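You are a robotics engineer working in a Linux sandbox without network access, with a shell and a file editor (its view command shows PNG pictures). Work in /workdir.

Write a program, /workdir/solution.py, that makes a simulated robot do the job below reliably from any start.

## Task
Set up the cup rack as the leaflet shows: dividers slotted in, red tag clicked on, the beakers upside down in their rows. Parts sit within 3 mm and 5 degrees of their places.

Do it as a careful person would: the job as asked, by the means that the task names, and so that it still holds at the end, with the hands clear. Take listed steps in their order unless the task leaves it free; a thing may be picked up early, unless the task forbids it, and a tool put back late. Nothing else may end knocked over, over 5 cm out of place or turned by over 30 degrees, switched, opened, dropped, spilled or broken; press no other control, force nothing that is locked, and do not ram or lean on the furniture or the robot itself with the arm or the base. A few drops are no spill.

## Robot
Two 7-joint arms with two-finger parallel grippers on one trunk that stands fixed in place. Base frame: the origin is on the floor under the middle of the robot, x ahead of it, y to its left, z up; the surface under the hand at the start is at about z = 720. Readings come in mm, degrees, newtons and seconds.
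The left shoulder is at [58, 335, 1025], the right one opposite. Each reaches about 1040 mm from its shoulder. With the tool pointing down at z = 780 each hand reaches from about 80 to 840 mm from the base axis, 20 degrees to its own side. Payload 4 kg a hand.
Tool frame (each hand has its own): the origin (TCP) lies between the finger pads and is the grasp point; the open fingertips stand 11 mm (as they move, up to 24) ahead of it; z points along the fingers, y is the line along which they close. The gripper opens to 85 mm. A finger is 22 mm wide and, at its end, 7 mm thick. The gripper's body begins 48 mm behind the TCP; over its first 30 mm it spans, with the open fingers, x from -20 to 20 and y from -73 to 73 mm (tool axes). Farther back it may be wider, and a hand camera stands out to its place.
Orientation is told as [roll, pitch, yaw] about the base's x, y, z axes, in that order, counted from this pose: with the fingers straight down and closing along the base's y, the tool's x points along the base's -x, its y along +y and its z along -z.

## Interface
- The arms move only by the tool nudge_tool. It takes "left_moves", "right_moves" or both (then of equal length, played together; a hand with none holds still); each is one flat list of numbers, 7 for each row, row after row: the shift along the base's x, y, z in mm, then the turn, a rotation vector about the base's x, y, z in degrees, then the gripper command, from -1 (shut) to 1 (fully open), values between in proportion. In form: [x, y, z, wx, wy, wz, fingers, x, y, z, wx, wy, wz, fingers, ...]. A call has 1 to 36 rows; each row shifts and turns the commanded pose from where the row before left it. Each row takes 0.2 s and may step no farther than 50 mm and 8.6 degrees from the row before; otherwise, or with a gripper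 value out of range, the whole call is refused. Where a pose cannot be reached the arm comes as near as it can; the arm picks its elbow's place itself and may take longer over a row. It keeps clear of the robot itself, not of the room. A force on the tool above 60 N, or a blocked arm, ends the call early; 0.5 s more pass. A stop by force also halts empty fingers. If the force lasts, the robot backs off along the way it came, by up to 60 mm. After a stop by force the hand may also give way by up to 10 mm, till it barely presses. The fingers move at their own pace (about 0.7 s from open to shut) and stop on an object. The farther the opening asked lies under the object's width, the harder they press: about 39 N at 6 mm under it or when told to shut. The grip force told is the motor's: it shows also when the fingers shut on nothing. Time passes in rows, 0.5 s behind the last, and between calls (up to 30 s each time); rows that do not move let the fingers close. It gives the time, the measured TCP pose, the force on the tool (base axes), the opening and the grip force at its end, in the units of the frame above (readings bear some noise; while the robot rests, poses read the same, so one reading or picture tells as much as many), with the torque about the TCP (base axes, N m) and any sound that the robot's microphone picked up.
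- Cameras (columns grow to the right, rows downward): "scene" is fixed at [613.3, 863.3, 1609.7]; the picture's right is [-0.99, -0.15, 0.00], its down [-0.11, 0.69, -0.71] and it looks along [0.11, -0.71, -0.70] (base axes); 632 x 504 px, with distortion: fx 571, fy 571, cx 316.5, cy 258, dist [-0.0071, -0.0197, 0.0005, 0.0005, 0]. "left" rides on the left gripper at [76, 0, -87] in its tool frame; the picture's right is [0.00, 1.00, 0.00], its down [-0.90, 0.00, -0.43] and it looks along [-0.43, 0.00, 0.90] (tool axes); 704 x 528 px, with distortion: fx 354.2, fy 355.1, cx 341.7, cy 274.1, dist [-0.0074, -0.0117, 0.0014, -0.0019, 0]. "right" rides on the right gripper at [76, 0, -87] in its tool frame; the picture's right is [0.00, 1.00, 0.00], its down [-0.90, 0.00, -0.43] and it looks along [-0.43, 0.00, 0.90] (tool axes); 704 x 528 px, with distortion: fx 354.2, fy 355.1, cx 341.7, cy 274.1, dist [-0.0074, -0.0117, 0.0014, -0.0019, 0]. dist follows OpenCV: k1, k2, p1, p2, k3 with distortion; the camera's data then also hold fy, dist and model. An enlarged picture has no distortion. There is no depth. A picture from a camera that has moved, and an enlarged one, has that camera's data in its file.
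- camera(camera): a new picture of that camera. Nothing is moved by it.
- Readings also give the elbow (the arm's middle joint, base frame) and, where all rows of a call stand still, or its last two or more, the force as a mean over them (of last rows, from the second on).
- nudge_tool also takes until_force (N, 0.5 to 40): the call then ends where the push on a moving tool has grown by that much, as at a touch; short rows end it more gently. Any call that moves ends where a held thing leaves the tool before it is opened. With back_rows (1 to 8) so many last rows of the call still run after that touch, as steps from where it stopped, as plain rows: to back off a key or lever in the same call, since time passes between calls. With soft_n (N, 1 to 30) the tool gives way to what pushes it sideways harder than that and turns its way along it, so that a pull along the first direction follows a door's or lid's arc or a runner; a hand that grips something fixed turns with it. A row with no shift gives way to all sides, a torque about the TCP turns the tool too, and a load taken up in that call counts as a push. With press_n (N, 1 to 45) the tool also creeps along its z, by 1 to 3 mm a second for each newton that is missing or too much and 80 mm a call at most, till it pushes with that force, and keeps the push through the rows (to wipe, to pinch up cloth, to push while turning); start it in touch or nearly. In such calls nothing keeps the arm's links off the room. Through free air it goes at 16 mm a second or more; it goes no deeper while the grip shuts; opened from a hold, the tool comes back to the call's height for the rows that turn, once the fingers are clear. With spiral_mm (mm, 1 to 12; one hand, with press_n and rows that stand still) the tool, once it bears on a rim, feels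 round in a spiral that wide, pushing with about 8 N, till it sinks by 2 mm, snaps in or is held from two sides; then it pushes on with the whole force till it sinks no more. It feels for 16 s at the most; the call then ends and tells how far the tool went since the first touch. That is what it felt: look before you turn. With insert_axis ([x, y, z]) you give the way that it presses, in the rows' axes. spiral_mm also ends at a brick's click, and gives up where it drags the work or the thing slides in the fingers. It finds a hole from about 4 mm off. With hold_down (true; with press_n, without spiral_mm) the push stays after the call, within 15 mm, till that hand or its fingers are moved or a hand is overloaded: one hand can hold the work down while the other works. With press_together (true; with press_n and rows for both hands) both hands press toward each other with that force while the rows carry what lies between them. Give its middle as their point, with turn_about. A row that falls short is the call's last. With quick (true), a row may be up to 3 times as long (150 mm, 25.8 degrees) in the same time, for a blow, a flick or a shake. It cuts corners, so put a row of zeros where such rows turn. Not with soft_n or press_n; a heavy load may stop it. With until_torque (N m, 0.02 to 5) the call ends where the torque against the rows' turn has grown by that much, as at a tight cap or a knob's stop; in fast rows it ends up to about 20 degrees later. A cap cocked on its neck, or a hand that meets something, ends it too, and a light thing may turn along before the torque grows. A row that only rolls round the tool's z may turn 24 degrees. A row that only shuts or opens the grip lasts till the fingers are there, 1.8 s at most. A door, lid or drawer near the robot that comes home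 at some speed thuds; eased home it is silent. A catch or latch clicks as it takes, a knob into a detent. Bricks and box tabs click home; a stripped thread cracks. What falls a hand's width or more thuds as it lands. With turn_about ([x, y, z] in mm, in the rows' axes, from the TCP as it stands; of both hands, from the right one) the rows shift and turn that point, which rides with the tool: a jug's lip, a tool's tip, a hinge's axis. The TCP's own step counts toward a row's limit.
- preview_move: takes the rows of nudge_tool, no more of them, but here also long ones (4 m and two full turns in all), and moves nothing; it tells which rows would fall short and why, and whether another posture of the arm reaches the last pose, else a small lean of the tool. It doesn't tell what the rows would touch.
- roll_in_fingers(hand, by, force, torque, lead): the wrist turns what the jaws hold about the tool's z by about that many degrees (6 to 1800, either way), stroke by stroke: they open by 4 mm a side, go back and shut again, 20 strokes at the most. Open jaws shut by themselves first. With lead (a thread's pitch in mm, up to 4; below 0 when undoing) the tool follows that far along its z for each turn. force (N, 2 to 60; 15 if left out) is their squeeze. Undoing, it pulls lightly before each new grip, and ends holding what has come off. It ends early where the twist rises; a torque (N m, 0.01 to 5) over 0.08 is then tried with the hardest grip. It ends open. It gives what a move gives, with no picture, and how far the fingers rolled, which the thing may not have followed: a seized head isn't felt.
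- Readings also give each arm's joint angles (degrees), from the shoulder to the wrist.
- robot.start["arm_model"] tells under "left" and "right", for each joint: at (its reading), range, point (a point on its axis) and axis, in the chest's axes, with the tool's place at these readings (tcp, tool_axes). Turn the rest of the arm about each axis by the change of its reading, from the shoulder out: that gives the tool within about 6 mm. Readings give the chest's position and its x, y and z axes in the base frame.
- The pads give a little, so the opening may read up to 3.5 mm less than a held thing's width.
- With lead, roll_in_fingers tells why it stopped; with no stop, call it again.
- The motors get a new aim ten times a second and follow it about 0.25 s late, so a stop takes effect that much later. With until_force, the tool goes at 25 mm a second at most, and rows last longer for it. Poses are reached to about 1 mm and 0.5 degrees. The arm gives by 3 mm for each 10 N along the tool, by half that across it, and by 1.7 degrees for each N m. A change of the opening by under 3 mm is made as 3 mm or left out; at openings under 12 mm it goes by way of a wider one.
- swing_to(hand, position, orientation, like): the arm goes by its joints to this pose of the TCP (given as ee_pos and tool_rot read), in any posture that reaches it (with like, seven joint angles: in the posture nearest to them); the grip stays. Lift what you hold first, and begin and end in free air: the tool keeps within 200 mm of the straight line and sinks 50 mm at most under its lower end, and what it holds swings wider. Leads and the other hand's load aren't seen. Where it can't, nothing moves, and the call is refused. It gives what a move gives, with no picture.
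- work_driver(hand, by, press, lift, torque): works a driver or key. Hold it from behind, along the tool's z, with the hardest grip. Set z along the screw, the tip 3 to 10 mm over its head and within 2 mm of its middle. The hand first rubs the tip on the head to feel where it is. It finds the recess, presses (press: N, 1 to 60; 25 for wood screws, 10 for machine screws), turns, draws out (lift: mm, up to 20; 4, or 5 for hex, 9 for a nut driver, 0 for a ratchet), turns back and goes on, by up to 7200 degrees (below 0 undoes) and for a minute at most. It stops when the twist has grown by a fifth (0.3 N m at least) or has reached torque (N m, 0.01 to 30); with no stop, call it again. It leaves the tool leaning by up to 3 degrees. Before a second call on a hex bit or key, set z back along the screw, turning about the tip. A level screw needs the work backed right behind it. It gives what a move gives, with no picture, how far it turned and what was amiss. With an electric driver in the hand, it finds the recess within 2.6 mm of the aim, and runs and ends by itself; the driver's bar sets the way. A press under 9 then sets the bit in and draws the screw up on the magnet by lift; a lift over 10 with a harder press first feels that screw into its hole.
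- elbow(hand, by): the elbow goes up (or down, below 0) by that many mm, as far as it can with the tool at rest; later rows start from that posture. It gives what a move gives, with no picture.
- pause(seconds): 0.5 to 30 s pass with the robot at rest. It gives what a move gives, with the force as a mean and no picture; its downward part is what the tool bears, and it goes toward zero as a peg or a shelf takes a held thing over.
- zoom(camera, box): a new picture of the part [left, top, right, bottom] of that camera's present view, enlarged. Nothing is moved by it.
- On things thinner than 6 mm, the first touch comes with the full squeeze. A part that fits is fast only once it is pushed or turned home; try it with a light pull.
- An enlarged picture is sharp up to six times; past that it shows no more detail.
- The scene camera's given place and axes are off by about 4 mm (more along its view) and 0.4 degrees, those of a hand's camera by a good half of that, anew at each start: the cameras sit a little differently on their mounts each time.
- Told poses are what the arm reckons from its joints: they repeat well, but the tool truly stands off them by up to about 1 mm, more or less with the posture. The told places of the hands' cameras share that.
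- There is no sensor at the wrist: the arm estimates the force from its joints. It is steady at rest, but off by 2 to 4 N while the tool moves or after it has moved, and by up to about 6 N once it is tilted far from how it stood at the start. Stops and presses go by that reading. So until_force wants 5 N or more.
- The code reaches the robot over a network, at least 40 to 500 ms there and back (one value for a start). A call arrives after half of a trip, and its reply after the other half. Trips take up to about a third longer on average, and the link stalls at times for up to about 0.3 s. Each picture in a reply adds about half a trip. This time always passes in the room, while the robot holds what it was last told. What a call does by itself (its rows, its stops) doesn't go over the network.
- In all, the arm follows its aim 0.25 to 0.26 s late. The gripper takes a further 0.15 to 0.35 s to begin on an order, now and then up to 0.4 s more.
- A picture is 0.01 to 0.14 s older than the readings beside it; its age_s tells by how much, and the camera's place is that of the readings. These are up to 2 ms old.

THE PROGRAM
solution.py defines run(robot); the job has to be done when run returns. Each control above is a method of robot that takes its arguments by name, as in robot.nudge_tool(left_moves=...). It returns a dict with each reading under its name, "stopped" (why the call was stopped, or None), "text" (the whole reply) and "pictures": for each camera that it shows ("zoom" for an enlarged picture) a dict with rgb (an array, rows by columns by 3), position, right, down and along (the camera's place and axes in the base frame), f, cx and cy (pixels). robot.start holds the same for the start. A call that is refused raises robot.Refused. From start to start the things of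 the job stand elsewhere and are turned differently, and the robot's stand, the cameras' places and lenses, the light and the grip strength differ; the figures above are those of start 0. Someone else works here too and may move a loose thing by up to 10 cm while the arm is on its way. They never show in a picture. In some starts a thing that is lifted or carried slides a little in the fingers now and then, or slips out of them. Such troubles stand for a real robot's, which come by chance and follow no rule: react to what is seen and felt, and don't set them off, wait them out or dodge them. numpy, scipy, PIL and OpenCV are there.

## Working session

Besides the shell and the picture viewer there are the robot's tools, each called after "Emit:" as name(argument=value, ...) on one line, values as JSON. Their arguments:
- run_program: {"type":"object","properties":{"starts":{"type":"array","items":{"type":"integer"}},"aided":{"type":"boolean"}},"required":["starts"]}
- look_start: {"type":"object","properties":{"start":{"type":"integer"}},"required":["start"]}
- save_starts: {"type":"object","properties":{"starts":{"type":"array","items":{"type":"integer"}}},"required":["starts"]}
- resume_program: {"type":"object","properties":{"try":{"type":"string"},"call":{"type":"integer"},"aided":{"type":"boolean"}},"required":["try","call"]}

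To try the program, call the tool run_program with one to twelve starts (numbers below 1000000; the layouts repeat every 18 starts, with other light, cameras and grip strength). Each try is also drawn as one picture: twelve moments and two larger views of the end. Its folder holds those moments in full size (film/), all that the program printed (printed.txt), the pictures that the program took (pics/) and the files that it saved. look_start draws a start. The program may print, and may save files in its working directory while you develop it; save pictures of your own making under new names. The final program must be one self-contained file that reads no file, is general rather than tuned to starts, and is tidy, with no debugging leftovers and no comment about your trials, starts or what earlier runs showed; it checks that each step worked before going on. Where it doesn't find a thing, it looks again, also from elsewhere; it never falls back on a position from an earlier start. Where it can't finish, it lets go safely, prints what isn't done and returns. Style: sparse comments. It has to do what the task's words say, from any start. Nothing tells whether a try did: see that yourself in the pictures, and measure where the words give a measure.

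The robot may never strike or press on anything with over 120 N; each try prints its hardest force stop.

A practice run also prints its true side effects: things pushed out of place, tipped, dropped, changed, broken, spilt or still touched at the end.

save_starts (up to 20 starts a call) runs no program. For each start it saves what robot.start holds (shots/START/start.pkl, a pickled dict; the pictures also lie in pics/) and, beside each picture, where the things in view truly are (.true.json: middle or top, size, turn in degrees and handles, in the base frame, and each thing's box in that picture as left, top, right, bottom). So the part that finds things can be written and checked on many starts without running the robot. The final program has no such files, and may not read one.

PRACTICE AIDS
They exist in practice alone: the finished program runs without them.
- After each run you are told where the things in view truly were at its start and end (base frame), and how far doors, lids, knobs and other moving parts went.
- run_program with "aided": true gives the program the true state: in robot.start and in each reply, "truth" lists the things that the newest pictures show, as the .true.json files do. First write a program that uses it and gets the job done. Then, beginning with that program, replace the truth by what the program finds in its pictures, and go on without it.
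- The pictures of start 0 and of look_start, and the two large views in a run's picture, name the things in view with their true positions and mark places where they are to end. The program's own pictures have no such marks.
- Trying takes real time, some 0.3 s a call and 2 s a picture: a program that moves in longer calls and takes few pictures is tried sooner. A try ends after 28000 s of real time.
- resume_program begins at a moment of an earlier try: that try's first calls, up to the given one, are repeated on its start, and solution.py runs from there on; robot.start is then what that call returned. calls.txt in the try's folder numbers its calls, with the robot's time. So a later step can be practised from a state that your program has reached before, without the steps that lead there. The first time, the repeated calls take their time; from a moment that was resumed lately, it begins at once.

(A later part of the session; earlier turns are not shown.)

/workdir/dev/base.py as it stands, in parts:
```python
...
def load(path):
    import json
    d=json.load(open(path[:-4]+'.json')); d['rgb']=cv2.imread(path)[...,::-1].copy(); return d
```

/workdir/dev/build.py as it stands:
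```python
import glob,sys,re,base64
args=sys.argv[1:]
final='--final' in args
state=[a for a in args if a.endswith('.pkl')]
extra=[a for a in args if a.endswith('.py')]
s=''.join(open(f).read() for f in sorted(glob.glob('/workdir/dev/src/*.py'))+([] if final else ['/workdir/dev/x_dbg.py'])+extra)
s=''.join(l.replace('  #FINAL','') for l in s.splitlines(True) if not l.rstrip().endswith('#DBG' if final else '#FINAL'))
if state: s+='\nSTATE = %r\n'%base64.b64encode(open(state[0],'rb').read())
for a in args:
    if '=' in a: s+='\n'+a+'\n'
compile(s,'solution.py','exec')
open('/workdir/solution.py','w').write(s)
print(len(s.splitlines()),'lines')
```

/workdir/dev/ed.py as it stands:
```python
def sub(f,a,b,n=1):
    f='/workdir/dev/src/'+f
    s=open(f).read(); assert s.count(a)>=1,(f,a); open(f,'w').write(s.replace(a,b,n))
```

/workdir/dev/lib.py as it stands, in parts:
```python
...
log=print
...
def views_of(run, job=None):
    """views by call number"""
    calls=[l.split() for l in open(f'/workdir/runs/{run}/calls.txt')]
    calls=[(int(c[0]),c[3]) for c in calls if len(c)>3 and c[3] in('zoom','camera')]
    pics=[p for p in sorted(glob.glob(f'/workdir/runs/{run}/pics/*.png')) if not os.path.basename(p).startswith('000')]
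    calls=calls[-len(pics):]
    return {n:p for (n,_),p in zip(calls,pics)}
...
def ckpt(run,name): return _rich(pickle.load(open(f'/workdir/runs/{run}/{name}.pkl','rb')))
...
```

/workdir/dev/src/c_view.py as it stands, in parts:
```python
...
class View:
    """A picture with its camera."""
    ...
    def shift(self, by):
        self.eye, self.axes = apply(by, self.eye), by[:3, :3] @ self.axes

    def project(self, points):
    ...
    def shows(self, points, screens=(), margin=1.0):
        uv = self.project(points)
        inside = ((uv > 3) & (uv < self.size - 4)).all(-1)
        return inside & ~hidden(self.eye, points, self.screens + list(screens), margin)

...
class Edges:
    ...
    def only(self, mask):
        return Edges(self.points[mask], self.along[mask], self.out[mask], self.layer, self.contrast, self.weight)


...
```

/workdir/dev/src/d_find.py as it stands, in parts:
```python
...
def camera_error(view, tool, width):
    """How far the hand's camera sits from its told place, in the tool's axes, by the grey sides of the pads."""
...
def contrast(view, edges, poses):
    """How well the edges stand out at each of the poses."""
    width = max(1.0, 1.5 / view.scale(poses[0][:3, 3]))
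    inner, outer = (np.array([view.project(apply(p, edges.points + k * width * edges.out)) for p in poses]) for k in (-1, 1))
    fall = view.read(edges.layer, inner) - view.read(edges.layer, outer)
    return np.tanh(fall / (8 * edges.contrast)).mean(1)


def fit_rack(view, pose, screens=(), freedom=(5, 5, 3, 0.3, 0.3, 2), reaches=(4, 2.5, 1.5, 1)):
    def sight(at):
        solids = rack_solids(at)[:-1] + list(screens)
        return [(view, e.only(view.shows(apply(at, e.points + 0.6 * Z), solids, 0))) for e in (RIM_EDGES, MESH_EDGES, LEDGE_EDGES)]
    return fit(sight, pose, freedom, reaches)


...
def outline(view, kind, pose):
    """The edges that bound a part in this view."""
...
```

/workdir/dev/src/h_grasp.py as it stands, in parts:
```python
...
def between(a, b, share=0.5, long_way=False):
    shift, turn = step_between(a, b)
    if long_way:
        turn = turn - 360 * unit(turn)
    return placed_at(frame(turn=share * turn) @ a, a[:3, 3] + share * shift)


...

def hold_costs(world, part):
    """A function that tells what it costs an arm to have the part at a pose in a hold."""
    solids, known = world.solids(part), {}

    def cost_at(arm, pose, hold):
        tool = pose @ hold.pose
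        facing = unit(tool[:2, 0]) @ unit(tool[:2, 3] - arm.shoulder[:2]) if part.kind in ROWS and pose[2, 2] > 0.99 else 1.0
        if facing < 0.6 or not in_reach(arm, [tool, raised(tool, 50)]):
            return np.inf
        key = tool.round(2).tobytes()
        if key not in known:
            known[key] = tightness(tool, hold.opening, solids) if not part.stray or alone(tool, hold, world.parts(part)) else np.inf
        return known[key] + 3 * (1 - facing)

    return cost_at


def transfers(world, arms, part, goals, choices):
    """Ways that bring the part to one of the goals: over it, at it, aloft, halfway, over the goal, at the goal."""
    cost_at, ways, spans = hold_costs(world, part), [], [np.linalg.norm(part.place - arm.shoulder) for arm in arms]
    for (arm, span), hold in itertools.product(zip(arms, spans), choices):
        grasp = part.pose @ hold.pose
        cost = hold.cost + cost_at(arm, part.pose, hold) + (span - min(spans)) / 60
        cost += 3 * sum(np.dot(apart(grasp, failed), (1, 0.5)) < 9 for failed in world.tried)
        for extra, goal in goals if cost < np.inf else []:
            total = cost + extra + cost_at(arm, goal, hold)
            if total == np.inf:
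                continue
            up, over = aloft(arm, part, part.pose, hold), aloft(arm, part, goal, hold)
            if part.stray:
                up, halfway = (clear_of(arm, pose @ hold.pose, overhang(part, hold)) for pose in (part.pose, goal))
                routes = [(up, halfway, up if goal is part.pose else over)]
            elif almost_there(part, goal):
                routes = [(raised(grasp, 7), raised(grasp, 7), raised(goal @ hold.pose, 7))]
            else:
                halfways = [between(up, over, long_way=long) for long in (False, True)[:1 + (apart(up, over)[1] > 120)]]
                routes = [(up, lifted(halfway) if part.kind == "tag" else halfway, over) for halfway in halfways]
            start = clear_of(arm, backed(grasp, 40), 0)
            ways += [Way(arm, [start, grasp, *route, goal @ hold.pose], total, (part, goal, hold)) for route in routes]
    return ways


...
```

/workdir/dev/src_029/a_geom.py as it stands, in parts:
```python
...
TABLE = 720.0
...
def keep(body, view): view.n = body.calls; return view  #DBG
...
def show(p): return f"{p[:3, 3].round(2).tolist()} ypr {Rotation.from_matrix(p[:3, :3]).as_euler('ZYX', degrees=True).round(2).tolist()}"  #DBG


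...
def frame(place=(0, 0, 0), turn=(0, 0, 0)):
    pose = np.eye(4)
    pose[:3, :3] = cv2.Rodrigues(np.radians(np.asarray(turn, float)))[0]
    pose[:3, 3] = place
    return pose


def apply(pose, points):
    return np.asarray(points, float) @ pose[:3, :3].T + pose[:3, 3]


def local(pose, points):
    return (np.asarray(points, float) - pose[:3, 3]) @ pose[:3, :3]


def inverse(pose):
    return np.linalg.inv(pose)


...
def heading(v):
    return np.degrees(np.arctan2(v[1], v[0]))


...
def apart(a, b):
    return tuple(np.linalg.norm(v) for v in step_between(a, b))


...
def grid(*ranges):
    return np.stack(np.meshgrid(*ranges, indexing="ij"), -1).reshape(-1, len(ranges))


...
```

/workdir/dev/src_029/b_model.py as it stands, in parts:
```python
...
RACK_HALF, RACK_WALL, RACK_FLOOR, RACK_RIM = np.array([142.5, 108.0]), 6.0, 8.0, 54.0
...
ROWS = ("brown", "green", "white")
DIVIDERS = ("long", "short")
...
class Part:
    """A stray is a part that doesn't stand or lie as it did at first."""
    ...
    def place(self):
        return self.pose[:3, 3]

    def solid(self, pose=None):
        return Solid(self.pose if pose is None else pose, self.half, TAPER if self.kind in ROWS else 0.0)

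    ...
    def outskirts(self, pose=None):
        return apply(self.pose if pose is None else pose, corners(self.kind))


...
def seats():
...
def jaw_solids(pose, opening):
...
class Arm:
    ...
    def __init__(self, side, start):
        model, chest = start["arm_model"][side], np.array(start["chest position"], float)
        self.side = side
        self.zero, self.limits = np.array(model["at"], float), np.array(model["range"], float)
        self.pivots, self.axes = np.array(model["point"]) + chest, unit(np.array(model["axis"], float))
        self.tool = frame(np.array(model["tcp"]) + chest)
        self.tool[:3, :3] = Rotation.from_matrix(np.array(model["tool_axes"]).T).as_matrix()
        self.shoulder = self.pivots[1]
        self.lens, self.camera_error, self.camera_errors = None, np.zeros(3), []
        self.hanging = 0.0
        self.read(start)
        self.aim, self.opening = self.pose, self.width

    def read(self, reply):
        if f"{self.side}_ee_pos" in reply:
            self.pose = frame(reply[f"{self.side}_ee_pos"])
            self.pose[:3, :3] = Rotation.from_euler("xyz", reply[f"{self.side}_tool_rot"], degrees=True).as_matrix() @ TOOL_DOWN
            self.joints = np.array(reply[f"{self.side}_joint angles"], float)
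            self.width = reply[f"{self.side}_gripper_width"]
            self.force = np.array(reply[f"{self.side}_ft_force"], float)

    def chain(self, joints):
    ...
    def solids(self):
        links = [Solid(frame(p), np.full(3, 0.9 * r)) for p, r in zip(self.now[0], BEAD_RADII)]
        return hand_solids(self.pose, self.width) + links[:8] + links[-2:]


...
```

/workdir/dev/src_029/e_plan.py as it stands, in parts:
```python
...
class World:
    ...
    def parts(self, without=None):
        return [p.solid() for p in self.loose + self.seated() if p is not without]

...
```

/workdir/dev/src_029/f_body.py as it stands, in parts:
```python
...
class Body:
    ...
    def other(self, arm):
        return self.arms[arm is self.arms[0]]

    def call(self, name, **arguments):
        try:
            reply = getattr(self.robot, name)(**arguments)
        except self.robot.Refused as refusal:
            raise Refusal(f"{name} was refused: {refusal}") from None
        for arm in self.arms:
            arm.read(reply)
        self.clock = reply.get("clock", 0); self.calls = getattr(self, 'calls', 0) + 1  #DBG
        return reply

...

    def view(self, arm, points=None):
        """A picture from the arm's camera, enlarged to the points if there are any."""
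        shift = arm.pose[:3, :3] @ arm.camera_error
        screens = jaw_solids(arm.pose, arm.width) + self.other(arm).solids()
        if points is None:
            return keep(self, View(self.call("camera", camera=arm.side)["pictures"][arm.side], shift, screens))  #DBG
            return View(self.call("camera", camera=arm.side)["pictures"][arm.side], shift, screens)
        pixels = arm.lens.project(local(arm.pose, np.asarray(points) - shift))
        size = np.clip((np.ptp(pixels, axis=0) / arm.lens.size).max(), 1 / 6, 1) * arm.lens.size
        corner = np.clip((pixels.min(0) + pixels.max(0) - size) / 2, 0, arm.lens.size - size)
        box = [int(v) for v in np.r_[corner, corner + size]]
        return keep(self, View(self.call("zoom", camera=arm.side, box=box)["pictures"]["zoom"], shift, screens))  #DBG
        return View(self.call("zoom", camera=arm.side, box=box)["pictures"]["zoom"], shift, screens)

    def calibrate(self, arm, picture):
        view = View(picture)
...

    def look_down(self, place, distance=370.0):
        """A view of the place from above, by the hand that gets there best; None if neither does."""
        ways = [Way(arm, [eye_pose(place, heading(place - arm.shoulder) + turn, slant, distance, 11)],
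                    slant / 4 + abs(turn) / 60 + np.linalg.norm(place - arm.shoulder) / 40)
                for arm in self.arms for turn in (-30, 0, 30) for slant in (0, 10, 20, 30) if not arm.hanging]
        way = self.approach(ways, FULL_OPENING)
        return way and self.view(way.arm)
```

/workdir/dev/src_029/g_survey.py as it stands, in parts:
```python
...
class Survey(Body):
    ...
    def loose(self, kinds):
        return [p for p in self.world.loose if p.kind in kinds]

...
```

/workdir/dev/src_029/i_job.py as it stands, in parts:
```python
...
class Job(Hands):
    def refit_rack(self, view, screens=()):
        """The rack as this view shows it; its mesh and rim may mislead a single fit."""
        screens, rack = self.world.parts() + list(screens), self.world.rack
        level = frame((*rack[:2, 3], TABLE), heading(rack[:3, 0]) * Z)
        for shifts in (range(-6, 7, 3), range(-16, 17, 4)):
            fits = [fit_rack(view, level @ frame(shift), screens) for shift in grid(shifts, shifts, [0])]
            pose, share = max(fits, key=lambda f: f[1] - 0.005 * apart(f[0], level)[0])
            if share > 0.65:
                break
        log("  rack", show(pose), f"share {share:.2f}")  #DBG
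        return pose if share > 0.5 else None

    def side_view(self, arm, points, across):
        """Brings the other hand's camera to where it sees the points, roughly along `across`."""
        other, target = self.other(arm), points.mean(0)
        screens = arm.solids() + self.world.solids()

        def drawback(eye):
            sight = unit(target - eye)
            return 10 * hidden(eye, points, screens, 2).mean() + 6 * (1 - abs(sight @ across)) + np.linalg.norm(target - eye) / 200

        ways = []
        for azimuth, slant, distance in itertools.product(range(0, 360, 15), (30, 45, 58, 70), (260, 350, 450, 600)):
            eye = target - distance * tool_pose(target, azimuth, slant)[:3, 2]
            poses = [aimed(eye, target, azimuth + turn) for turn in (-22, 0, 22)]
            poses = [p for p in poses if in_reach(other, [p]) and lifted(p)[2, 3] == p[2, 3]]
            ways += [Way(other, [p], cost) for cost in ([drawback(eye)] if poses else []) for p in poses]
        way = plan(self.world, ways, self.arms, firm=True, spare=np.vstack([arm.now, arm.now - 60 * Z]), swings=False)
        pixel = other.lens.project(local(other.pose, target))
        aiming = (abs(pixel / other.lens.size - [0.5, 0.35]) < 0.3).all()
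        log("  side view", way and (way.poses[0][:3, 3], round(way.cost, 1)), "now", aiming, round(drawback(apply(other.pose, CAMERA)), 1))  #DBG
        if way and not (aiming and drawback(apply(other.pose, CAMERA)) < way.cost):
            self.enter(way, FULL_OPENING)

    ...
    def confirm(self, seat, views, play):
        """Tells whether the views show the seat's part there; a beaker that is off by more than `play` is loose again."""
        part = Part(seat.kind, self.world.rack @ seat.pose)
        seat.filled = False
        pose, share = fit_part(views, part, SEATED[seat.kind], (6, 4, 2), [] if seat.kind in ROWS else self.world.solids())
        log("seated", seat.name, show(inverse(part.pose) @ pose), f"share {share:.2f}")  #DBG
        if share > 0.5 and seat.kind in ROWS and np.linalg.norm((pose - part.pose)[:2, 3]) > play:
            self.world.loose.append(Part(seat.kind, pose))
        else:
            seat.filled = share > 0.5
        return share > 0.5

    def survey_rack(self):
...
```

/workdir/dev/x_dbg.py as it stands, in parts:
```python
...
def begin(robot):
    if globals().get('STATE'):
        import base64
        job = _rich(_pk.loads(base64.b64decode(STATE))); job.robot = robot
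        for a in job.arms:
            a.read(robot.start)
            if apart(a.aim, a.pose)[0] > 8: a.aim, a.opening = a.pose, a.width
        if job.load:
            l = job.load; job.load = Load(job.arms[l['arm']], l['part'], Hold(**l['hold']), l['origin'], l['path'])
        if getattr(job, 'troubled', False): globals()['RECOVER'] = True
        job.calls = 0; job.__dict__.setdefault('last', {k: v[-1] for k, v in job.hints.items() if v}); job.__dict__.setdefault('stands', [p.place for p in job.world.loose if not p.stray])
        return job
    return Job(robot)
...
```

```bash
cd /workdir; cat > /tmp/e1.py <<'E'
exec(open('dev/ed.py').read())
# calibration retry
sub('b_model.py','''        self.lens, self.camera_error, self.camera_errors = None, np.zeros(3), []
''','''        self.lens, self.camera_error, self.calibrated = View(start["pictures"][side]), np.zeros(3), False
''')
sub('b_model.py','''        self.aim, self.opening = self.pose, self.width
''','''        self.aim, self.opening = self.pose, self.width
        self.calibrate(start["pictures"][side])
        self.lens.shift(inverse(self.pose))

    def calibrate(self, picture):
        """Measures where the camera sits, in the first picture that shows the open fingers clearly."""
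        error = None if self.calibrated or self.width < 80 else camera_error(View(picture), self.pose, self.width)
        if error is not None:
            self.camera_error, self.calibrated = error, True
''')
s=open('dev/src/f_body.py').read()
a=s.index('    def view(self, arm, points=None):'); b=s.index('    def look_down(')
s=s[:a]+'''    def view(self, arm, points=None):
        """A picture from the arm's camera, enlarged to the points if there are any."""
        if points is None:
            picture = self.call("camera", camera=arm.side)["pictures"][arm.side]
            arm.calibrate(picture)
        else:
            pixels = arm.lens.project(local(arm.pose, points) - arm.camera_error)
            size = np.clip((np.ptp(pixels, axis=0) / arm.lens.size).max(), 1 / 6, 1) * arm.lens.size
            corner = np.clip((pixels.min(0) + pixels.max(0) - size) / 2, 0, arm.lens.size - size)
            picture = self.call("zoom", camera=arm.side, box=[int(v) for v in np.r_[corner, corner + size]])["pictures"]["zoom"]
        screens = jaw_solids(arm.pose, arm.width) + self.other(arm).solids()
        return keep(self, View(picture, arm.pose[:3, :3] @ arm.camera_error, screens))  #DBG
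        return View(picture, arm.pose[:3, :3] @ arm.camera_error, screens)

'''+s[b:]
open('dev/src/f_body.py','w').write(s)
sub('g_survey.py','''        for arm in self.arms:
            self.calibrate(arm, self.robot.start["pictures"][arm.side])
''','')
# rack fit
s=open('dev/src/i_job.py').read()
a=s.index('    def refit_rack('); b=s.index('    def side_view(')
s=s[:a]+'''    def refit_rack(self, view, screens=()):
        """The rack as this view shows it; its mesh and rim may mislead a single fit, so the dividers have a say."""
        screens, rack = self.world.parts() + list(screens), self.world.rack
        level = frame((*rack[:2, 3], TABLE), heading(rack[:3, 0]) * Z)
        dividers = [seat for seat in self.world.seats if seat.filled and seat.kind in DIVIDERS]
        for shifts, lifts in ((range(-6, 7, 3), [0]), (range(-16, 17, 4), [0]), (range(-8, 9, 4), (-7, 7))):
            poses, shares = zip(*(fit_rack(view, level @ frame(shift), screens) for shift in grid(shifts, shifts, lifts)))
            merits = np.array([share - 0.005 * apart(pose, level)[0] for pose, share in zip(poses, shares)])
            for seat in dividers:
                edges = outline(view, seat.kind, level @ seat.pose)
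                edges = edges.only(view.shows(apply(level @ seat.pose, edges.points), screens, 0))
                if len(edges.points) > 20:
                    merits += 0.2 * contrast(view, edges, [pose @ seat.pose for pose in poses])
            fits.append(max(zip(merits, shares, poses), key=lambda f: f[0]))
            _, share, pose = max(fits, key=lambda f: f[0])
            if share > 0.65:
                break
        log("  rack", show(pose), f"share {share:.2f}")  #DBG
        return pose if share > 0.5 else None

'''.replace("        dividers = [seat for","        fits, dividers = [], [seat for")+s[b:]
open('dev/src/i_job.py','w').write(s)
E
python3 /tmp/e1.py
cat > /tmp/t6.py <<'E'
exec(open('/workdir/dev/lib.py').read())
run='029_start107'
job=ckpt(run,'trouble_091')
V=views_of(run)
for n,arm in ((90,job.arms[0]),(91,job.arms[1])):
    v=View(load(V[n]),arm.pose[:3,:3]@arm.camera_error,jaw_solids(arm.pose,arm.width)+job.other(arm).solids())
    t=time.time()
    job.refit_rack(v,[Part('short',job.world.rack@job.world.seats[3].pose).solid()]); print(time.time()-t)
import inspect
level=frame((*job.world.rack[:2, 3], TABLE), heading(job.world.rack[:3, 0]) * Z)
screens=job.world.parts()+[Part('short',job.world.rack@job.world.seats[3].pose).solid()]
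F=[fit_rack(v, level @ frame(shift), screens) for shift in grid(range(-6,7,3),range(-6,7,3),[0])]
C=[]
for seat in job.world.seats[:3]:
    edges = outline(v, seat.kind, level @ seat.pose)
    edges = edges.only(v.shows(apply(level @ seat.pose, edges.points), screens, 0)); print(len(edges.points))
    C.append(contrast(v, edges, [p @ seat.pose for p,_ in F]))
for (p,s),c in zip(F,np.array(C).T): print(p[:3,3],round(s,2),c.round(2).tolist())
E
python3 /tmp/t6.py
```

```text
  rack [727.19, -117.83, 719.07] ypr [-90.19, -0.21, -0.0] share 0.88
1.7306747436523438
  rack [725.04, -113.68, 719.23] ypr [-89.86, 0.03, 0.18] share 0.74
1.708237886428833
69
98
175
[ 725.1 -113.6  719.1] 0.71 [0.8500000238418579, 0.9300000071525574, 0.699999988079071]
[ 725.1 -113.6  719.1] 0.73 [0.8500000238418579, 0.9300000071525574, 0.699999988079071]
[ 725.1 -113.6  719.1] 0.72 [0.8500000238418579, 0.9300000071525574, 0.699999988079071]
[ 730.1 -113.7  719.4] 0.15 [0.05999999865889549, 0.12999999523162842, 0.6200000047683716]
[ 735.7 -113.8  720. ] 0.56 [0.10000000149011612, -0.6200000047683716, 0.47999998927116394]
[ 725.1 -113.6  719.2] 0.72 [0.8500000238418579, 0.9300000071525574, 0.699999988079071]
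[ 725.1 -113.6  719.2] 0.72 [0.8500000238418579, 0.9300000071525574, 0.699999988079071]
[ 725.1 -113.6  719.1] 0.72 [0.8500000238418579, 0.9300000071525574, 0.699999988079071]
[ 732.  -113.7  719.7] 0.4 [0.1599999964237213, 0.3799999952316284, 0.5699999928474426]
[ 735.7 -113.8  720. ] 0.55 [0.10000000149011612, -0.6200000047683716, 0.47999998927116394]
[ 725.  -113.7  719.2] 0.74 [0.8500000238418579, 0.9300000071525574, 0.699999988079071]
[ 725.1 -113.7  719.2] 0.73 [0.8500000238418579, 0.9300000071525574, 0.699999988079071]
[ 725.1 -113.6  719.1] 0.72 [0.8500000238418579, 0.9300000071525574, 0.699999988079071]
[ 731.9 -113.7  720. ] 0.41 [0.1599999964237213, 0.3799999952316284, 0.5699999928474426]
[ 735.7 -113.8  720. ] 0.54 [0.10000000149011612, -0.6200000047683716, 0.47999998927116394]
[ 724.6 -125.2  720. ] 0.72 [0.7400000095367432, 0.8299999833106995, -0.029999999329447746]
[ 724.7 -125.1  719.9] 0.72 [0.7400000095367432, 0.8299999833106995, -0.03999999910593033]
[ 724.8 -125.1  719.9] 0.76 [0.7400000095367432, 0.8399999737739563, -0.029999999329447746]
[ 729.5 -124.2  720.5] 0.13 [-0.029999999329447746, 0.20999999344348907, -0.029999999329447746]
[ 735.5 -125.5  721. ] 0.49 [0.07999999821186066, -0.6000000238418579, 0.009999999776482582]
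[ 724.8 -125.2  719.9] 0.75 [0.7400000095367432, 0.8299999833106995, -0.029999999329447746]
[ 724.9 -125.1  719.8] 0.74 [0.7400000095367432, 0.8399999737739563, -0.029999999329447746]
[ 724.8 -125.2  719.9] 0.74 [0.7400000095367432, 0.8399999737739563, -0.029999999329447746]
[ 731.2 -124.6  721.4] 0.17 [0.029999999329447746, 0.30000001192092896, -0.009999999776482582]
[ 735.7 -125.3  720.3] 0.51 [0.09000000357627869, -0.5899999737739563, 0.009999999776482582]
```

```bash
cd /workdir; cat > /tmp/e1.py <<'E'
exec(open('dev/ed.py').read())
sub('h_grasp.py','''def hold_costs(world, part):''','''def doorway(world, part, goal):
    """Where a beaker crosses the rack's wall, so that it goes on over the empty cells of its row."""
    (x, _, _), (_, y, _) = local(world.rack, [part.place, goal[:3, 3]])
    return apply(world.rack, (np.clip(x, -RACK_HALF[0], RACK_HALF[0]), y, 0))


def hold_costs(world, part):''')
sub('h_grasp.py','''                halfways = [between(up, over, long_way=long) for long in (False, True)[:1 + (apart(up, over)[1] > 120)]]
''','''                aside = (doorway(world, part, goal) - (part.place + goal[:3, 3]) / 2) * [1, 1, 0] * (part.kind in ROWS)
                halfways = [frame(aside) @ between(up, over, long_way=long) for long in (False, True)[:1 + (apart(up, over)[1] > 120)]]
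''')
sub('i_job.py','''        if share > 0.5 and seat.kind in ROWS and np.linalg.norm((pose - part.pose)[:2, 3]) > play:
            self.world.loose.append(Part(seat.kind, pose))
        else:
            seat.filled = share > 0.5
        return share > 0.5
''','''        there = share > 0.5 and pose[2, 3] - part.place[2] < 4.5
        if there and seat.kind in ROWS and np.linalg.norm((pose - part.pose)[:2, 3]) > play:
            self.world.loose.append(Part(seat.kind, pose))
        else:
            seat.filled = there
        return there
''')
s=open('dev/x_dbg.py').read()
s=s.replace("            a.read(robot.start)\n","            a.read(robot.start); a.__dict__.setdefault('calibrated', bool(a.camera_error.any()))\n")
open('dev/x_dbg.py','w').write(s)
E
python3 /tmp/e1.py; grep -h "^seated" runs/02*/log.txt | grep -v beaker | python3 -c "
import sys,re
import numpy as np
r=[]
for l in sys.stdin:
    v=eval(re.search(r'\[.*?\]',l).group(0)); a=eval(re.findall(r'\[.*?\]',l)[1]); r.append((v[2],abs(a[1]),float(l[-5:]),l.strip()))
for k in (0,1,2):
    r.sort(key=lambda x:x[k]*(1 if k<2 else -1)); print(*[x[3] for x in r[-6:]],sep='\n'); print()
print(len(r))
"
```

```text
seated right short divider [-0.07, 0.67, 2.77] ypr [-0.11, -0.02, -0.28] share 1.00
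seated right short divider [-0.0, -0.4, 3.11] ypr [179.89, -0.05, 0.1] share 0.27
seated middle short divider [0.04, -0.12, 3.57] ypr [0.04, 1.53, -0.13] share 0.45
seated right short divider [0.56, -0.61, 4.06] ypr [-0.03, -1.61, -0.62] share 0.45
seated back long divider [0.01, 0.34, 6.04] ypr [0.19, -2.12, 0.26] share 0.75
seated back long divider [-0.04, 0.87, 7.61] ypr [0.06, -3.16, 0.39] share 0.86

seated front long divider [-0.0, -0.07, 0.36] ypr [-0.07, 0.8, 0.02] share 1.00
seated middle short divider [-0.01, -0.76, 2.7] ypr [-0.04, 1.37, -0.27] share 0.99
seated middle short divider [0.04, -0.12, 3.57] ypr [0.04, 1.53, -0.13] share 0.45
seated right short divider [0.56, -0.61, 4.06] ypr [-0.03, -1.61, -0.62] share 0.45
seated back long divider [0.01, 0.34, 6.04] ypr [0.19, -2.12, 0.26] share 0.75
seated back long divider [-0.04, 0.87, 7.61] ypr [0.06, -3.16, 0.39] share 0.86

seated back long divider [-0.11, 0.53, -0.19] ypr [-0.19, -0.1, 0.99] share 0.64
seated front long divider [-0.1, 0.94, 0.24] ypr [-0.28, -0.05, 0.55] share 0.63
seated middle short divider [0.04, -0.12, 3.57] ypr [0.04, 1.53, -0.13] share 0.45
seated right short divider [0.56, -0.61, 4.06] ypr [-0.03, -1.61, -0.62] share 0.45
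seated middle short divider [-0.06, -0.62, 0.26] ypr [0.01, 0.3, 0.45] share 0.38
seated right short divider [-0.0, -0.4, 3.11] ypr [179.89, -0.05, 0.1] share 0.27

257
```

```bash
cd /workdir; grep -n "0.87, 7.61\]\|0.34, 6.04\]\|-0.76, 2.7\]\|0.67, 2.77\]" runs/02*/log.txt | cut -c1-150; for p in "0.87, 7.61\]" "0.34, 6.04\]"; do f=$(grep -l "$p" runs/02*/log.txt); grep -B22 "$p" $f | sed 's/q \[[^]]*\]//' | cut -c1-200; echo; done
```

```text
runs/020_start13/log.txt:87:seated right short divider [-0.07, 0.67, 2.77] ypr [-0.11, -0.02, -0.28] share 1.00
runs/020_start13/log.txt:112:seated middle short divider [-0.01, -0.76, 2.7] ypr [-0.04, 1.37, -0.27] share 0.99
runs/020_start15/log.txt:56:seated back long divider [0.01, 0.34, 6.04] ypr [0.19, -2.12, 0.26] share 0.75
runs/020_start25/log.txt:66:seated back long divider [-0.04, 0.87, 7.61] ypr [0.06, -3.16, 0.39] share 0.86
  #41 62.5 move right 2 rows to [ 835.1 -171.5  774.1] off [0.3 0.4 0.3] 0.39 w 19.6 F [2.8 0.  1.4]  {'until_force': 8}  
  #42 63.9 move right 1 rows to [ 835.1 -171.5  774.1] off [0.4 0.1 0.3] 0.30 w 2.8 F [2.6 0.  2.3]    
  gripped at 63.9
  #43 65.1 move right 3 rows to [ 835.1 -171.5  789.1] off [0.3 0.1 0.7] 0.38 w 2.8 F [ 0.  -0.9  0.5]    
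  #44 69.3 move right 18 rows to [ 617.9 -460.6  834. ] off [-0.1 -0.6  1. ] 0.33 w 2.8 F [ 3.1  1.9 -0.9]    
  side view (array([ 525.4, -227.8,  886.3]), np.float64(4.8)) now False 5.5
  #45 72.7 move left 11 rows to [ 525.4 -227.8  886.3] off [1.4 0.5 0.9] 0.31 w 85.1 F [-0.4 -2.1  0.9]    
  rack [584.85, -444.61, 719.2] ypr [-135.54, 0.1, -0.02] share 0.85
  rack [585.78, -443.55, 717.87] ypr [-136.0, -0.0, -0.05] share 0.62
  held [1.56, 0.27, -0.87] ypr [-0.05, -0.04, 0.29] share 0.93
  #48 76.6 move right 2 rows to [ 620.4 -458.7  827.5] off [ 0.4 -1.1  0.1] 0.28 w 2.8 F [2.1 1.3 0.9]    
  #49 77.4 move right 1 rows to [ 620.1 -457.9  827.5] off [ 0.2 -0.2  0.5] 0.24 w 2.8 F [ 2.6  1.9 -0.4]    
  #50 79.8 move right 11 rows to [ 620.1 -457.9  773.5] off [ 0.9 -1.3 22.5] 0.24 w 2.8 F [2.2 1.1 1. ]  {'until_force': 8} stopped in row 9 (right hand): the force on the tool changed by as much as w
  #51 85.2 move right 1 rows to [ 621.  -459.2  796. ] off [  1.    0.6 -12.3] 3.42 w 2.8 F [2.7 0.5 0.9]  {'press_n': 12, 'spiral_mm': 3, 'insert_axis': [0.0, 0.0, -1.0]} stopped in row 1 (right hand
  #52 98.7 move right 1 rows to [ 622.  -458.6  783.7] off [-2.5 -0.7 -1.4] 0.56 w 2.8 F [3.3 1.9 0.7]  {'press_n': 12, 'spiral_mm': 3, 'insert_axis': [0.0, 0.0, -1.0]} stopped in row 1 (right hand): 
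  height 6.823588860749396
  #53 100.1 move right 3 rows to [ 619.5 -459.3  767.5] off [ 0.3 -0.2 14.7] 0.10 w 2.8 F [2.9 1.9 1.3]  {'until_force': 18} stopped in row 3 (right hand): the force on the tool changed by as much as 
  #54 101.3 move right 1 rows to [ 619.8 -459.5  782.2] off [-0.1  0.  -0.4] 0.00 w 19.9 F [1.8 1.5 0.8]    
  #55 102.5 move right 3 rows to [ 619.8 -459.5  812.2] off [-0.2  0.4 -0.4] 0.00 w 19.9 F [ 1.8  1.1 -0.2]    
  #56 103.3 move right 1 rows to [ 619.8 -459.5  847.3] off [-0.7 -0.1 -1. ] 0.10 w 19.9 F [ 2.  -0.5  0.5]    
  rack [583.08, -445.73, 719.27] ypr [-135.6, 0.13, -0.08] share 0.79
  rack [584.07, -444.65, 718.15] ypr [-135.72, 0.09, -0.06] share 0.68
seated back long divider [-0.04, 0.87, 7.61] ypr [0.06, -3.16, 0.39] share 0.86

  #31 48.5 move right 6 rows to [ 815.4 -171.3  776.2] off [-1.3  0.8 -2.5] 0.33 w 19.9 F [ 1.5  0.3 -0.5]  {'until_force': 8}  
  #32 49.7 move right 1 rows to [ 815.4 -171.3  776.2] off [-1.5  0.8 -3.8] 0.28 w 2.7 F [ 0.9 -0.3  0.7]    
  gripped at 49.7
  #33 51.0 move right 3 rows to [ 815.4 -171.3  791.2] off [-1.4  1.2 -3.2] 0.33 w 2.7 F [ 1.4  0.2 -0.2]    
  #34 51.8 move right 1 rows to [ 815.4 -171.3  791.2] off [-0.2 -0.6 -0.2] 0.24 w 2.7 F [ 0.6  0.9 -1.4]    
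  #35 56.0 move right 18 rows to [ 604.4 -468.5  836.2] off [-0.2  0.6  0.5] 0.55 w 2.7 F [ 2.4  0.3 -1.2]    
  side view (array([ 473. , -363.3,  881. ]), np.float64(4.0)) now False 3.7
  #36 60.2 move left 16 rows to [ 473.  -363.3  881. ] off [ 1.4  0.  -0.1] 0.24 w 85.3 F [ 0.  -0.9  0.9]    
  rack [573.81, -453.96, 719.72] ypr [-134.94, 0.08, 0.12] share 0.83
  rack [573.32, -452.97, 719.33] ypr [-134.89, 0.32, -0.11] share 0.69
  held [0.26, 0.16, -0.4] ypr [0.01, -0.45, 0.39] share 0.94
  #39 61.8 move right 2 rows to [ 606.5 -469.5  826.2] off [-0.7  0.5  0.3] 0.25 w 2.7 F [ 0.6  1.7 -1.5]    
  #40 62.6 move right 1 rows to [ 607.  -469.9  826.2] off [-0.5  0.2 -0.1] 0.22 w 2.7 F [ 1.2  1.1 -0.8]    
  #41 65.5 move right 11 rows to [ 607.  -469.9  772.2] off [ 0.3 -0.1 10.7] 0.26 w 2.7 F [-0.1  1.5 -1. ]  {'until_force': 8} stopped in row 11 (right hand): the force on the tool changed by as much 
  #42 79.5 move right 1 rows to [ 607.3 -470.   782.9] off [-3.5 -0.5 -3.8] 1.93 w 2.7 F [ 1.1 -0.5 -2. ]  {'press_n': 12, 'spiral_mm': 3, 'insert_axis': [0.0, 0.0, -1.0]} stopped in row 1 (right hand
  height 4.879104983551656
  #43 80.9 move right 3 rows to [ 603.8 -470.5  766.2] off [ 0.4  0.  12.8] 0.14 w 2.7 F [2.1 1.2 0.7]  {'until_force': 18} stopped in row 3 (right hand): the force on the tool changed by as much as w
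  #44 82.1 move right 1 rows to [ 604.2 -470.5  779. ] off [ 0.   0.  -0.1] 0.00 w 19.9 F [ 2.4  1.1 -0.2]    
  #45 83.3 move right 3 rows to [ 604.2 -470.5  809. ] off [-0.4 -0.1 -0.2] 0.14 w 19.9 F [-0.5 -0.5 -1.4]    
  #46 84.0 move right 1 rows to [ 604.2 -470.5  848. ] off [ 0.3 -0.1 -1.1] 0.10 w 19.9 F [ 0.7 -0.1 -0.2]    
  rack [570.11, -456.18, 720.44] ypr [-134.88, 0.14, 0.17] share 0.83
  rack [569.93, -454.99, 719.07] ypr [-134.85, 0.19, -0.02] share 0.73
seated back long divider [0.01, 0.34, 6.04] ypr [0.19, -2.12, 0.26] share 0.75
```

```bash
cd /workdir; cat > /tmp/e1.py <<'E'
exec(open('dev/ed.py').read())
sub('i_job.py','''there = share > 0.5 and pose[2, 3] - part.place[2] < 4.5''','''there = share > 0.5 and (part.outskirts(pose) - part.outskirts())[:, 2].max() < 6''')
E
python3 /tmp/e1.py; python3 dev/build.py
```

```text
2434 lines
```

Emit:
run_program(starts=[109,110,111,112,113], aided=true)

```text
start 109: the program ran to its end; ended at 699 s after 357 calls; force stops 0; side effects: none; picture: runs/032_start109/film.png
truly, at the start (base frame, mm): 
truly, at the end (base frame, mm): cup rack middle [701.0, 40.0, 747.0], turned -93.0 degrees; long divider middle [743.0, 37.0, 749.0], turned 87.0 degrees; long divider middle [674.0, 42.0, 749.0], turned 87.0 degrees; short divider middle [712.0, 108.0, 749.0], turned 177.0 degrees; short divider middle [708.0, 40.0, 749.0], turned 176.0 degrees; short divider middle [705.0, -30.0, 749.0], turned 177.0 degrees; espresso beaker middle [639.0, 10.0, 765.0], turned 36.0 degrees; espresso beaker middle [646.0, 147.0, 765.0], turned 20.0 degrees; espresso beaker middle [641.0, 78.0, 765.0], turned 36.0 degrees; espresso beaker middle [635.0, -60.0, 765.0], turned 7.0 degrees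; espresso beaker middle [715.0, 143.0, 765.0], turned 36.0 degrees; espresso beaker middle [703.0, -64.0, 765.0], turned 7.0 degrees; espresso beaker middle [711.0, 75.0, 765.0], turned 35.0 degrees; espresso beaker middle [707.0, 5.0, 765.0], turned 22.0 degrees; espresso beaker middle [776.0, 2.0, 765.0], turned 22.0 degrees; espresso beaker middle [772.0, -67.0, 765.0], turned 21.0 degrees
the rack is set up

start 110: the program ran to its end; ended at 694 s after 376 calls; force stops 0; side effects: none; picture: runs/032_start110/film.png
truly, at the start (base frame, mm): cup rack middle [717.0, -16.0, 747.0], turned -90.0 degrees; long divider middle [715.0, 361.0, 747.0], turned -175.0 degrees; long divider middle [718.0, 323.0, 747.0], turned -175.0 degrees; short divider middle [757.0, 286.0, 747.0], turned -175.0 degrees; short divider middle [761.0, 247.0, 747.0], turned -175.0 degrees; short divider middle [764.0, 207.0, 747.0], turned -175.0 degrees; espresso beaker middle [617.0, -306.0, 763.0], turned 0.0 degrees; espresso beaker middle [617.0, -232.0, 763.0], turned 0.0 degrees; espresso beaker middle [763.0, -380.0, 763.0], turned 0.0 degrees; espresso beaker middle [617.0, -380.0, 763.0], turned 0.0 degrees; espresso beaker middle [836.0, -306.0, 763.0], turned 0.0 degrees; espresso beaker middle [836.0, -232.0, 763.0], turned 0.0 degrees; espresso beaker middle [763.0, -306.0, 763.0], turned 0.0 degrees; espresso beaker middle [763.0, -232.0, 763.0], turned 0.0 degrees; espresso beaker middle [690.0, -306.0, 763.0], turned 0.0 degrees; espresso beaker middle [690.0, -232.0, 763.0], turned 0.0 degrees
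truly, at the end (base frame, mm): cup rack middle [718.0, -16.0, 747.0], turned -90.0 degrees; long divider middle [761.0, -16.0, 749.0], turned 90.0 degrees; long divider middle [692.0, -16.0, 749.0], turned 90.0 degrees; short divider middle [727.0, 53.0, 749.0], turned 180.0 degrees; short divider middle [726.0, -16.0, 749.0], turned -180.0 degrees; short divider middle [727.0, -86.0, 749.0], turned -180.0 degrees; espresso beaker middle [657.0, -48.0, 765.0], turned 29.0 degrees; espresso beaker middle [656.0, 20.0, 765.0], turned 29.0 degrees; espresso beaker middle [656.0, 89.0, 765.0], turned 60.0 degrees; espresso beaker middle [657.0, -119.0, 765.0], turned 30.0 degrees; espresso beaker middle [726.0, 87.0, 765.0], turned 45.0 degrees; espresso beaker middle [726.0, -119.0, 765.0], turned 0.0 degrees; espresso beaker middle [726.0, -50.0, 765.0], turned 30.0 degrees; espresso beaker middle [726.0, 18.0, 765.0], turned 30.0 degrees; espresso beaker middle [795.0, -49.0, 765.0], turned 30.0 degrees; espresso beaker middle [796.0, 88.0, 765.0], turned 30.0 degrees
right short divider: it is not in the fingers as it should be
the rack is set up

start 111: the program ran to its end; ended at 788 s after 438 calls; force stops 0; side effects: none; picture: runs/032_start111/film.png
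truly, at the start (base frame, mm): 
truly, at the end (base frame, mm): cup rack middle [718.0, -16.0, 747.0], turned -90.0 degrees; long divider middle [761.0, -16.0, 749.0], turned 90.0 degrees; long divider middle [692.0, -16.0, 749.0], turned 90.0 degrees; short divider middle [726.0, 53.0, 749.0], turned -180.0 degrees; short divider middle [727.0, -16.0, 749.0], turned 180.0 degrees; short divider middle [726.0, -85.0, 749.0], turned -180.0 degrees; espresso beaker middle [658.0, -51.0, 765.0], turned 29.0 degrees; espresso beaker middle [658.0, 17.0, 765.0], turned 29.0 degrees; espresso beaker middle [658.0, 87.0, 765.0], turned 29.0 degrees; espresso beaker middle [658.0, -121.0, 765.0], turned 29.0 degrees; espresso beaker middle [727.0, -120.0, 765.0], turned 31.0 degrees; espresso beaker middle [727.0, -52.0, 765.0], turned 30.0 degrees; espresso beaker middle [728.0, 87.0, 765.0], turned 60.0 degrees; espresso beaker middle [727.0, 17.0, 765.0], turned 14.0 degrees; espresso beaker middle [795.0, -120.0, 765.0], turned 29.0 degrees; espresso beaker middle [796.0, -52.0, 765.0], turned 30.0 degrees
solution.py:1901: UserWarning: Gimbal lock detected. Setting third angle to zero since it is not possible to uniquely determine all angles.
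  return self.take(transfers(self.world, self.arms, part, goals, choices))
green beaker 1: the right hand did not arrive (stopped in row 4 (right hand): the held thing left the tool; the commanded pose is now the measured one)
the rack is set up

start 112: the program ran to its end; ended at 249 s after 136 calls; force stops 0; side effects: rack long0 on the floor; picture: runs/032_start112/film.png
truly, at the start (base frame, mm): 
truly, at the end (base frame, mm): 
back long divider: the left hand did not arrive (stopped in row 5 (left hand): the held thing left the tool; the commanded pose is now the measured one)
front long divider: it was not found
front long divider: it was not found
front long divider: it was not found
stopped: the front long divider could not be put in
Traceback
not done: front long divider, right short divider, middle short divider, left short divider, red tag, brown beaker 1, brown beaker 2, brown beaker 3, brown beaker 4, green beaker 1, green beaker 2, green beaker 3, green beaker 4, white beaker 1, white beaker 2, white beaker 3, white beaker 4

start 113: the program ran to its end; ended at 749 s after 427 calls; force stops 0; side effects: none; picture: runs/032_start113/film.png
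truly, at the start (base frame, mm): 
truly, at the end (base frame, mm): cup rack middle [711.0, -14.0, 747.0], turned -91.0 degrees; long divider middle [754.0, -15.0, 749.0], turned 89.0 degrees; long divider middle [686.0, -13.0, 749.0], turned 89.0 degrees; short divider middle [721.0, 55.0, 749.0], turned 179.0 degrees; short divider middle [720.0, -14.0, 749.0], turned 179.0 degrees; short divider middle [718.0, -83.0, 749.0], turned 179.0 degrees; espresso beaker middle [649.0, -45.0, 765.0], turned 24.0 degrees; espresso beaker middle [653.0, 22.0, 765.0], turned 28.0 degrees; espresso beaker middle [654.0, 92.0, 765.0], turned 57.0 degrees; espresso beaker middle [648.0, -115.0, 765.0], turned 27.0 degrees; espresso beaker middle [719.0, -48.0, 765.0], turned 27.0 degrees; espresso beaker middle [715.0, -118.0, 765.0], turned 15.0 degrees; espresso beaker middle [722.0, 89.0, 765.0], turned 43.0 degrees; espresso beaker middle [721.0, 20.0, 765.0], turned 27.0 degrees; espresso beaker middle [788.0, -51.0, 765.0], turned 23.0 degrees; espresso beaker middle [790.0, 18.0, 765.0], turned 29.0 degrees
green beaker 4: the right hand did not arrive (stopped in row 5 (right hand): the held thing left the tool; the commanded pose is now the measured one)
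the rack is set up
```

```bash
cd /workdir; python3 dev/rep.py 032_ | cut -c1-260; sed -n 1,40p runs/032_start112/log.txt | sed 's/q \[[^]]*\]//' | cut -c1-260
```

```text
== 032_start109   #357 699.1 m
    TRUE 68.0 68.2 1.0 0.8 1.0 1.4 0.5 0.2 1.0 0.5 1.9 1.1
    bl0.9/z0.3(0.75) fl0.3/z0.2(0.74) rs0.4/z-0.2(0.72) ms0.4/z-0.2(0.7) ls1.0/z0.9 rt0.2/z1.0 b1.4 b1.4 b0.1 b0.3 g2.2 g0.5 g0.5 g0.5 g0.2 w0.4 w0.5 w1.0 w0.6 b1.5 b1.0 b0.4 b0.3 g0.4 g0.7(0.74) g0.7 g0.8 w0.4 w0.9 w0.9 w1.1
== 032_start110   #376 694.1 m
      held [3.6, -0.59, -1.29] ypr [0.16, 0.19, 0.31] share 0.99 views 2
      held [-1.01, -1.42, -13.73] ypr [-1.32, 0.4, 0.21] share 0.38 views 2
    TROUBLE right short divider: it is not in the fingers as it should be
      held [0.22, -4.43, -0.56] ypr [-0.3, -0.09, -1.97] share 0.84 views 2
      held [0.67, -0.59, -4.94] ypr [0.0, 0.0, 0.0] share 1.00 views 1
    TRUE 0.9 67.1 2.0 69.3 0.9 0.8 0.9 0.8 2.4 2.3 2.6 0.6
    bl0.9/z-0.1(0.74) fl0.3/z0.3(0.76) SPIRAL rs0.6/z0.4 ms0.3/z0.8 ls0.3/z0.5 rt0.1/z1.3 b0.4 b0.8 b1.0 b0.7 g0.7 g0.9 g0.5 g0.7 w1.4 w1.7 w1.9 w0.8 b0.6 b0.6 b0.7 b0.5 g0.3 g0.7 g0.7 g0.1 w2.0 w2.0 w1.9 w0.6
== 032_start111   #438 787.7 m
      held [1.1, 3.65, 0.09] ypr [-0.0, 0.0, -0.0] share 1.00 views 1
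    slip after 2.9 s
      #244 477.1 move right 21 rows to [720.4  80.7 889.2] off [  97.9 -378.5    0.3] 56.93 w 37.6 F [-0.5 -1.1 -0.3]   stopped in row 4 (right hand): the held thing left the tool; the commanded pose is n
    TRUE 67.3 68.4 1.7 0.8 1.8 1.6 1.6 0.7 0.8 1.6 0.7 1.5
    bl1.1/z0.5(0.77) fl0.8/z0.5(0.76) rs0.4/z0.4 ms0.1/z0.5 ls0.3/z0.7 rt1.1/z1.9 b2.0 b1.5 b1.3 b1.2 b0.6 g2.1 g1.3 g1.8 g2.7 g1.5 g2.5 g0.7 w0.7 w1.6 w0.4 w1.5 b1.9 b1.6 b1.6 b1.1 g1.5 g1.6 g1.5 g1.1 w0.4 w1.0 w0.4 w2.0
== 032_start112   #136 248.6 m
    slip after 2.9 s
      #15 30.9 move left 21 rows to [762.9  79.8 836.3] off [-67.7 280.8  -0.7] 77.87 w 0.0 F [ 0.5 -0.5 -1.6]   stopped in row 5 (left hand): the held thing left the tool; the commanded pose is now the m
      #16 32.2 move left 1 rows to [695.2 360.6 835.6] off [-0.1  0.1 -0.2] 0.11 w 20.1 F [ 0.4 -0.6 -2. ]    heard: thud
    TROUBLE front long divider: it was not found
    TROUBLE front long divider: it was not found
    TROUBLE front long divider: it was not found
    bl0.8/z-0.0(0.73)
    ['stopped: the front long divider could not be put in', 'Traceback', 'not done: front long divider, right short divider, middle short divider, left short divider, red tag, brown beaker 1, brown beaker 2, brown beaker 3, brown beaker 4, green beaker 1, gree
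== 032_start113   #427 749.2 m
      held [-0.73, -2.02, -4.64] ypr [0.1, 0.24, 0.46] share 0.97 views 2
      held [2.62, 1.68, -3.74] ypr [0.0, 0.0, 0.0] share 0.95 views 1
    slip after 2.7 s
      #327 580.9 move right 10 rows to [ 708.3 -119.2  859.3] off [ 79.7 -82.3   2.2] 11.39 w 34.7 F [-0.5  0.6  0.4]   stopped in row 5 (right hand): the held thing left the tool; the commanded pose is n
      held [-2.53, 1.61, -6.26] ypr [0.0, -0.0, -0.0] share 0.98 views 1
    TRUE 69.5 0.8 0.7 68.3 0.7 0.6 0.5 2.2 0.9 1.3 2.0 0.7
    bl1.0/z0.3(0.77) fl0.6/z0.3(0.77) rs0.1/z-0.1 ms0.3/z0.8(0.79) ls0.1/z0.3(0.74) rt1.1/z2.0 b1.2 b2.1 b1.3 b3.2 b2.1 b1.3 b1.1 g0.9 g0.5 g0.1 g1.6 w0.7 w1.7 w1.6 w0.2 b1.5 b0.9 b1.6 b1.1 g0.7 g0.2 g0.1 g1.8 w1.0 w1.0 w1.6 w0.1
  pads 1.0 [ 0.7 -0.4  3.7]
  pads 1.0 [-2.3 -0.4  1.4]
  #2 8.6 move right 32 rows to [ 740.8 -228.  1036.7] off [-0.  -1.6 -0.9] 0.30 w 85.3 F [ 0.   0.6 -0.9]    
  tray [724.76, -255.21, 720.0] ypr [1.39, 0.0, 0.0] [725.05, -255.24, 719.85] ypr [1.43, 0.0, -0.0] 0.9393939393939394
noted [('brown', 687, -182, 765), ('brown', 689, -256, 765), ('brown', 691, -329, 764), ('brown', 837, -326, 763), ('green', 760, -180, 764), ('green', 762, -254, 764), ('green', 833, -178, 764), ('green', 834, -252, 764), ('white', 613, -184, 761), ('white', 
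  #5 15.4 move left 23 rows to [ 696.2  324.9 1024.7] off [ 1.1 -1.  -1. ] 0.20 w 85.3 F [ 0.2 -0.3 -2.1]    
  divider shares [np.float64(0.86), np.float64(0.96), np.float64(0.95), np.float64(0.84), np.float64(1.0)]
  tray [729.81, 328.39, 720.0] ypr [0.07, 0.0, 0.0] [729.0, 325.62, 718.9] ypr [0.09, -0.0, 0.0] 0.9101796407185628
noted [('long', 729, 370, 747), ('long', 729, 408, 747), ('short', 765, 249, 747), ('short', 765, 289, 747), ('short', 765, 329, 747)]
  #7 18.2 move left 6 rows to [ 690.5   57.8 1030.7] off [ 0.7 -1.8 -0.7] 0.45 w 85.3 F [-0.2  2.1  0.4]    
rack [728.71, 34.98, 719.17] ypr [-89.9, 0.06, 0.22]
CHECKPOINT 8
  #9 23.1 move left 13 rows to [684.1 407.7 847.7] off [ 0.8 -1.2 -0.7] 0.24 w 19.7 F [-0.1  0.4 -2.4]    
take long left cost 4.8 [728.92, 407.74, 746.7] ypr [0.07, -0.0, 0.0] -> [728.92, 406.56, 746.72] ypr [0.13, -0.0, 0.0] share 1.00 hold [-44.85, 0.0, 29.2] ypr [0.0, -25.0, 180.0] 3
  #11 24.5 move left 1 rows to [684.1 406.5 805.9] off [ 0.3 -0.8 -0.7] 0.32 w 19.7 F [ 0.1  0.5 -1.8]    
  #12 26.5 move left 6 rows to [684.1 406.5 775.9] off [ 0.8 -0.6 -0.1] 0.32 w 19.7 F [ 1.4 -0.9 -2. ]  {'until_force': 8}  
  #13 28.0 move left 1 rows to [684.1 406.5 775.9] off [ 0.7 -0.7 -0.3] 0.32 w 2.7 F [ 1.3 -1.  -2.1]    
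  gripped at 28.0
  #14 29.4 move left 3 rows to [684.1 406.5 790.9] off [ 0.2 -1.1 -0.4] 0.40 w 2.7 F [ 0.5 -0.9 -3.6]  {'until_force': 25}  
  #15 30.9 move left 21 rows to [762.9  79.8 836.3] off [-67.7 280.8  -0.7] 77.87 w 0.0 F [ 0.5 -0.5 -1.6]   stopped in row 5 (left hand): the held thing left the tool; the commanded pose is now the measured one 
TROUBLE back long divider: the left hand did not arrive (stopped in row 5 (left hand): the held thing left the tool; the commanded pose is now the measured one)
CHECKPOINT 15
  #16 32.2 move left 1 rows to [695.2 360.6 835.6] off [-0.1  0.1 -0.2] 0.11 w 20.1 F [ 0.4 -0.6 -2. ]    heard: thud
  #17 33.5 move left 3 rows to [695.1 360.4 865.6] off [-0.4  0.1 -0.2] 0.10 w 20.1 F [-1.6 -2.4 -3.7]    
  #18 34.5 move left 1 rows to [695.1 360.4 875.6] off [-0.2  0.2 -0.5] 0.11 w 20.1 F [-1.  -0.5 -1.9]    
  #19 37.5 move left 11 rows to [ 681.5   56.2 1035.9] off [ 0.2 -0.4  0.1] 0.45 w 84.7 F [-0.9  2.3 -1.7]    
  rack [728.6, 35.04, 718.91] ypr [-89.88, 0.05, 0.19] share 0.95
  #21 42.2 move left 7 rows to [ 698.9  329.4 1024.7] off [0.1 0.3 0.7] 0.14 w 84.7 F [ 0.1 -1.4 -1.2]    
  divider shares [np.float64(0.68), np.float64(0.95), np.float64(0.98), np.float64(1.0)]
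noted [('long', 729, 370, 747), ('short', 766, 249, 747), ('short', 766, 289, 747), ('short', 766, 329, 747)]
  divider shares []
noted []
  #23 47.1 move left 6 rows to [670.2 414.5 910.4] off [-0.2 -0.4 -0.1] 0.09 w 84.7 F [-1.1  0.3 -2.1]    
  study long [544.36, 325.85, 770.22] ypr [-88.32, -15.13, -38.92] votes [0.0, 0.0] [0. 0.] eye [ 704.8  415.  1017.9]
  #25 51.8 move left 4 rows to [676.1 362.7 985.9] off [-0.5 -0.4 -0.2] 0.17 w 84.7 F [-0.7 -0.7 -1. ]    
  #27 54.5 move left 3 rows to [637.  243.1 985.7] off [0.7 0.3 0. ] 0.10 w 84.7 F [-0.6 -0.4 -2.8]    
  #29 57.0 move left 5 rows to [622.2  57.8 985.4] off [ 0.5 -0.4 -0.5] 0.37 w 84.7 F [-2.8 -0.7 -2.2]    
  #31 60.1 move left 4 rows to [757.6  69.9 973. ] off [ 0.4 -1.4  0.9] 0.11 w 84.7 F [ 1.  -0.3 -2.1]    
  #33 62.9 move right 6 rows to [ 639.  -178.5  985.3] off [-0.9 -1.  -0.2] 0.59 w 85.3 F [ 1.6 -0.3  0.7]    
  #35 65.6 move right 3 rows to [ 677.6 -298.   985.4] off [-0.3  0.6 -0.5] 0.66 w 85.3 F [-1.  -0.1  0.4]    
```

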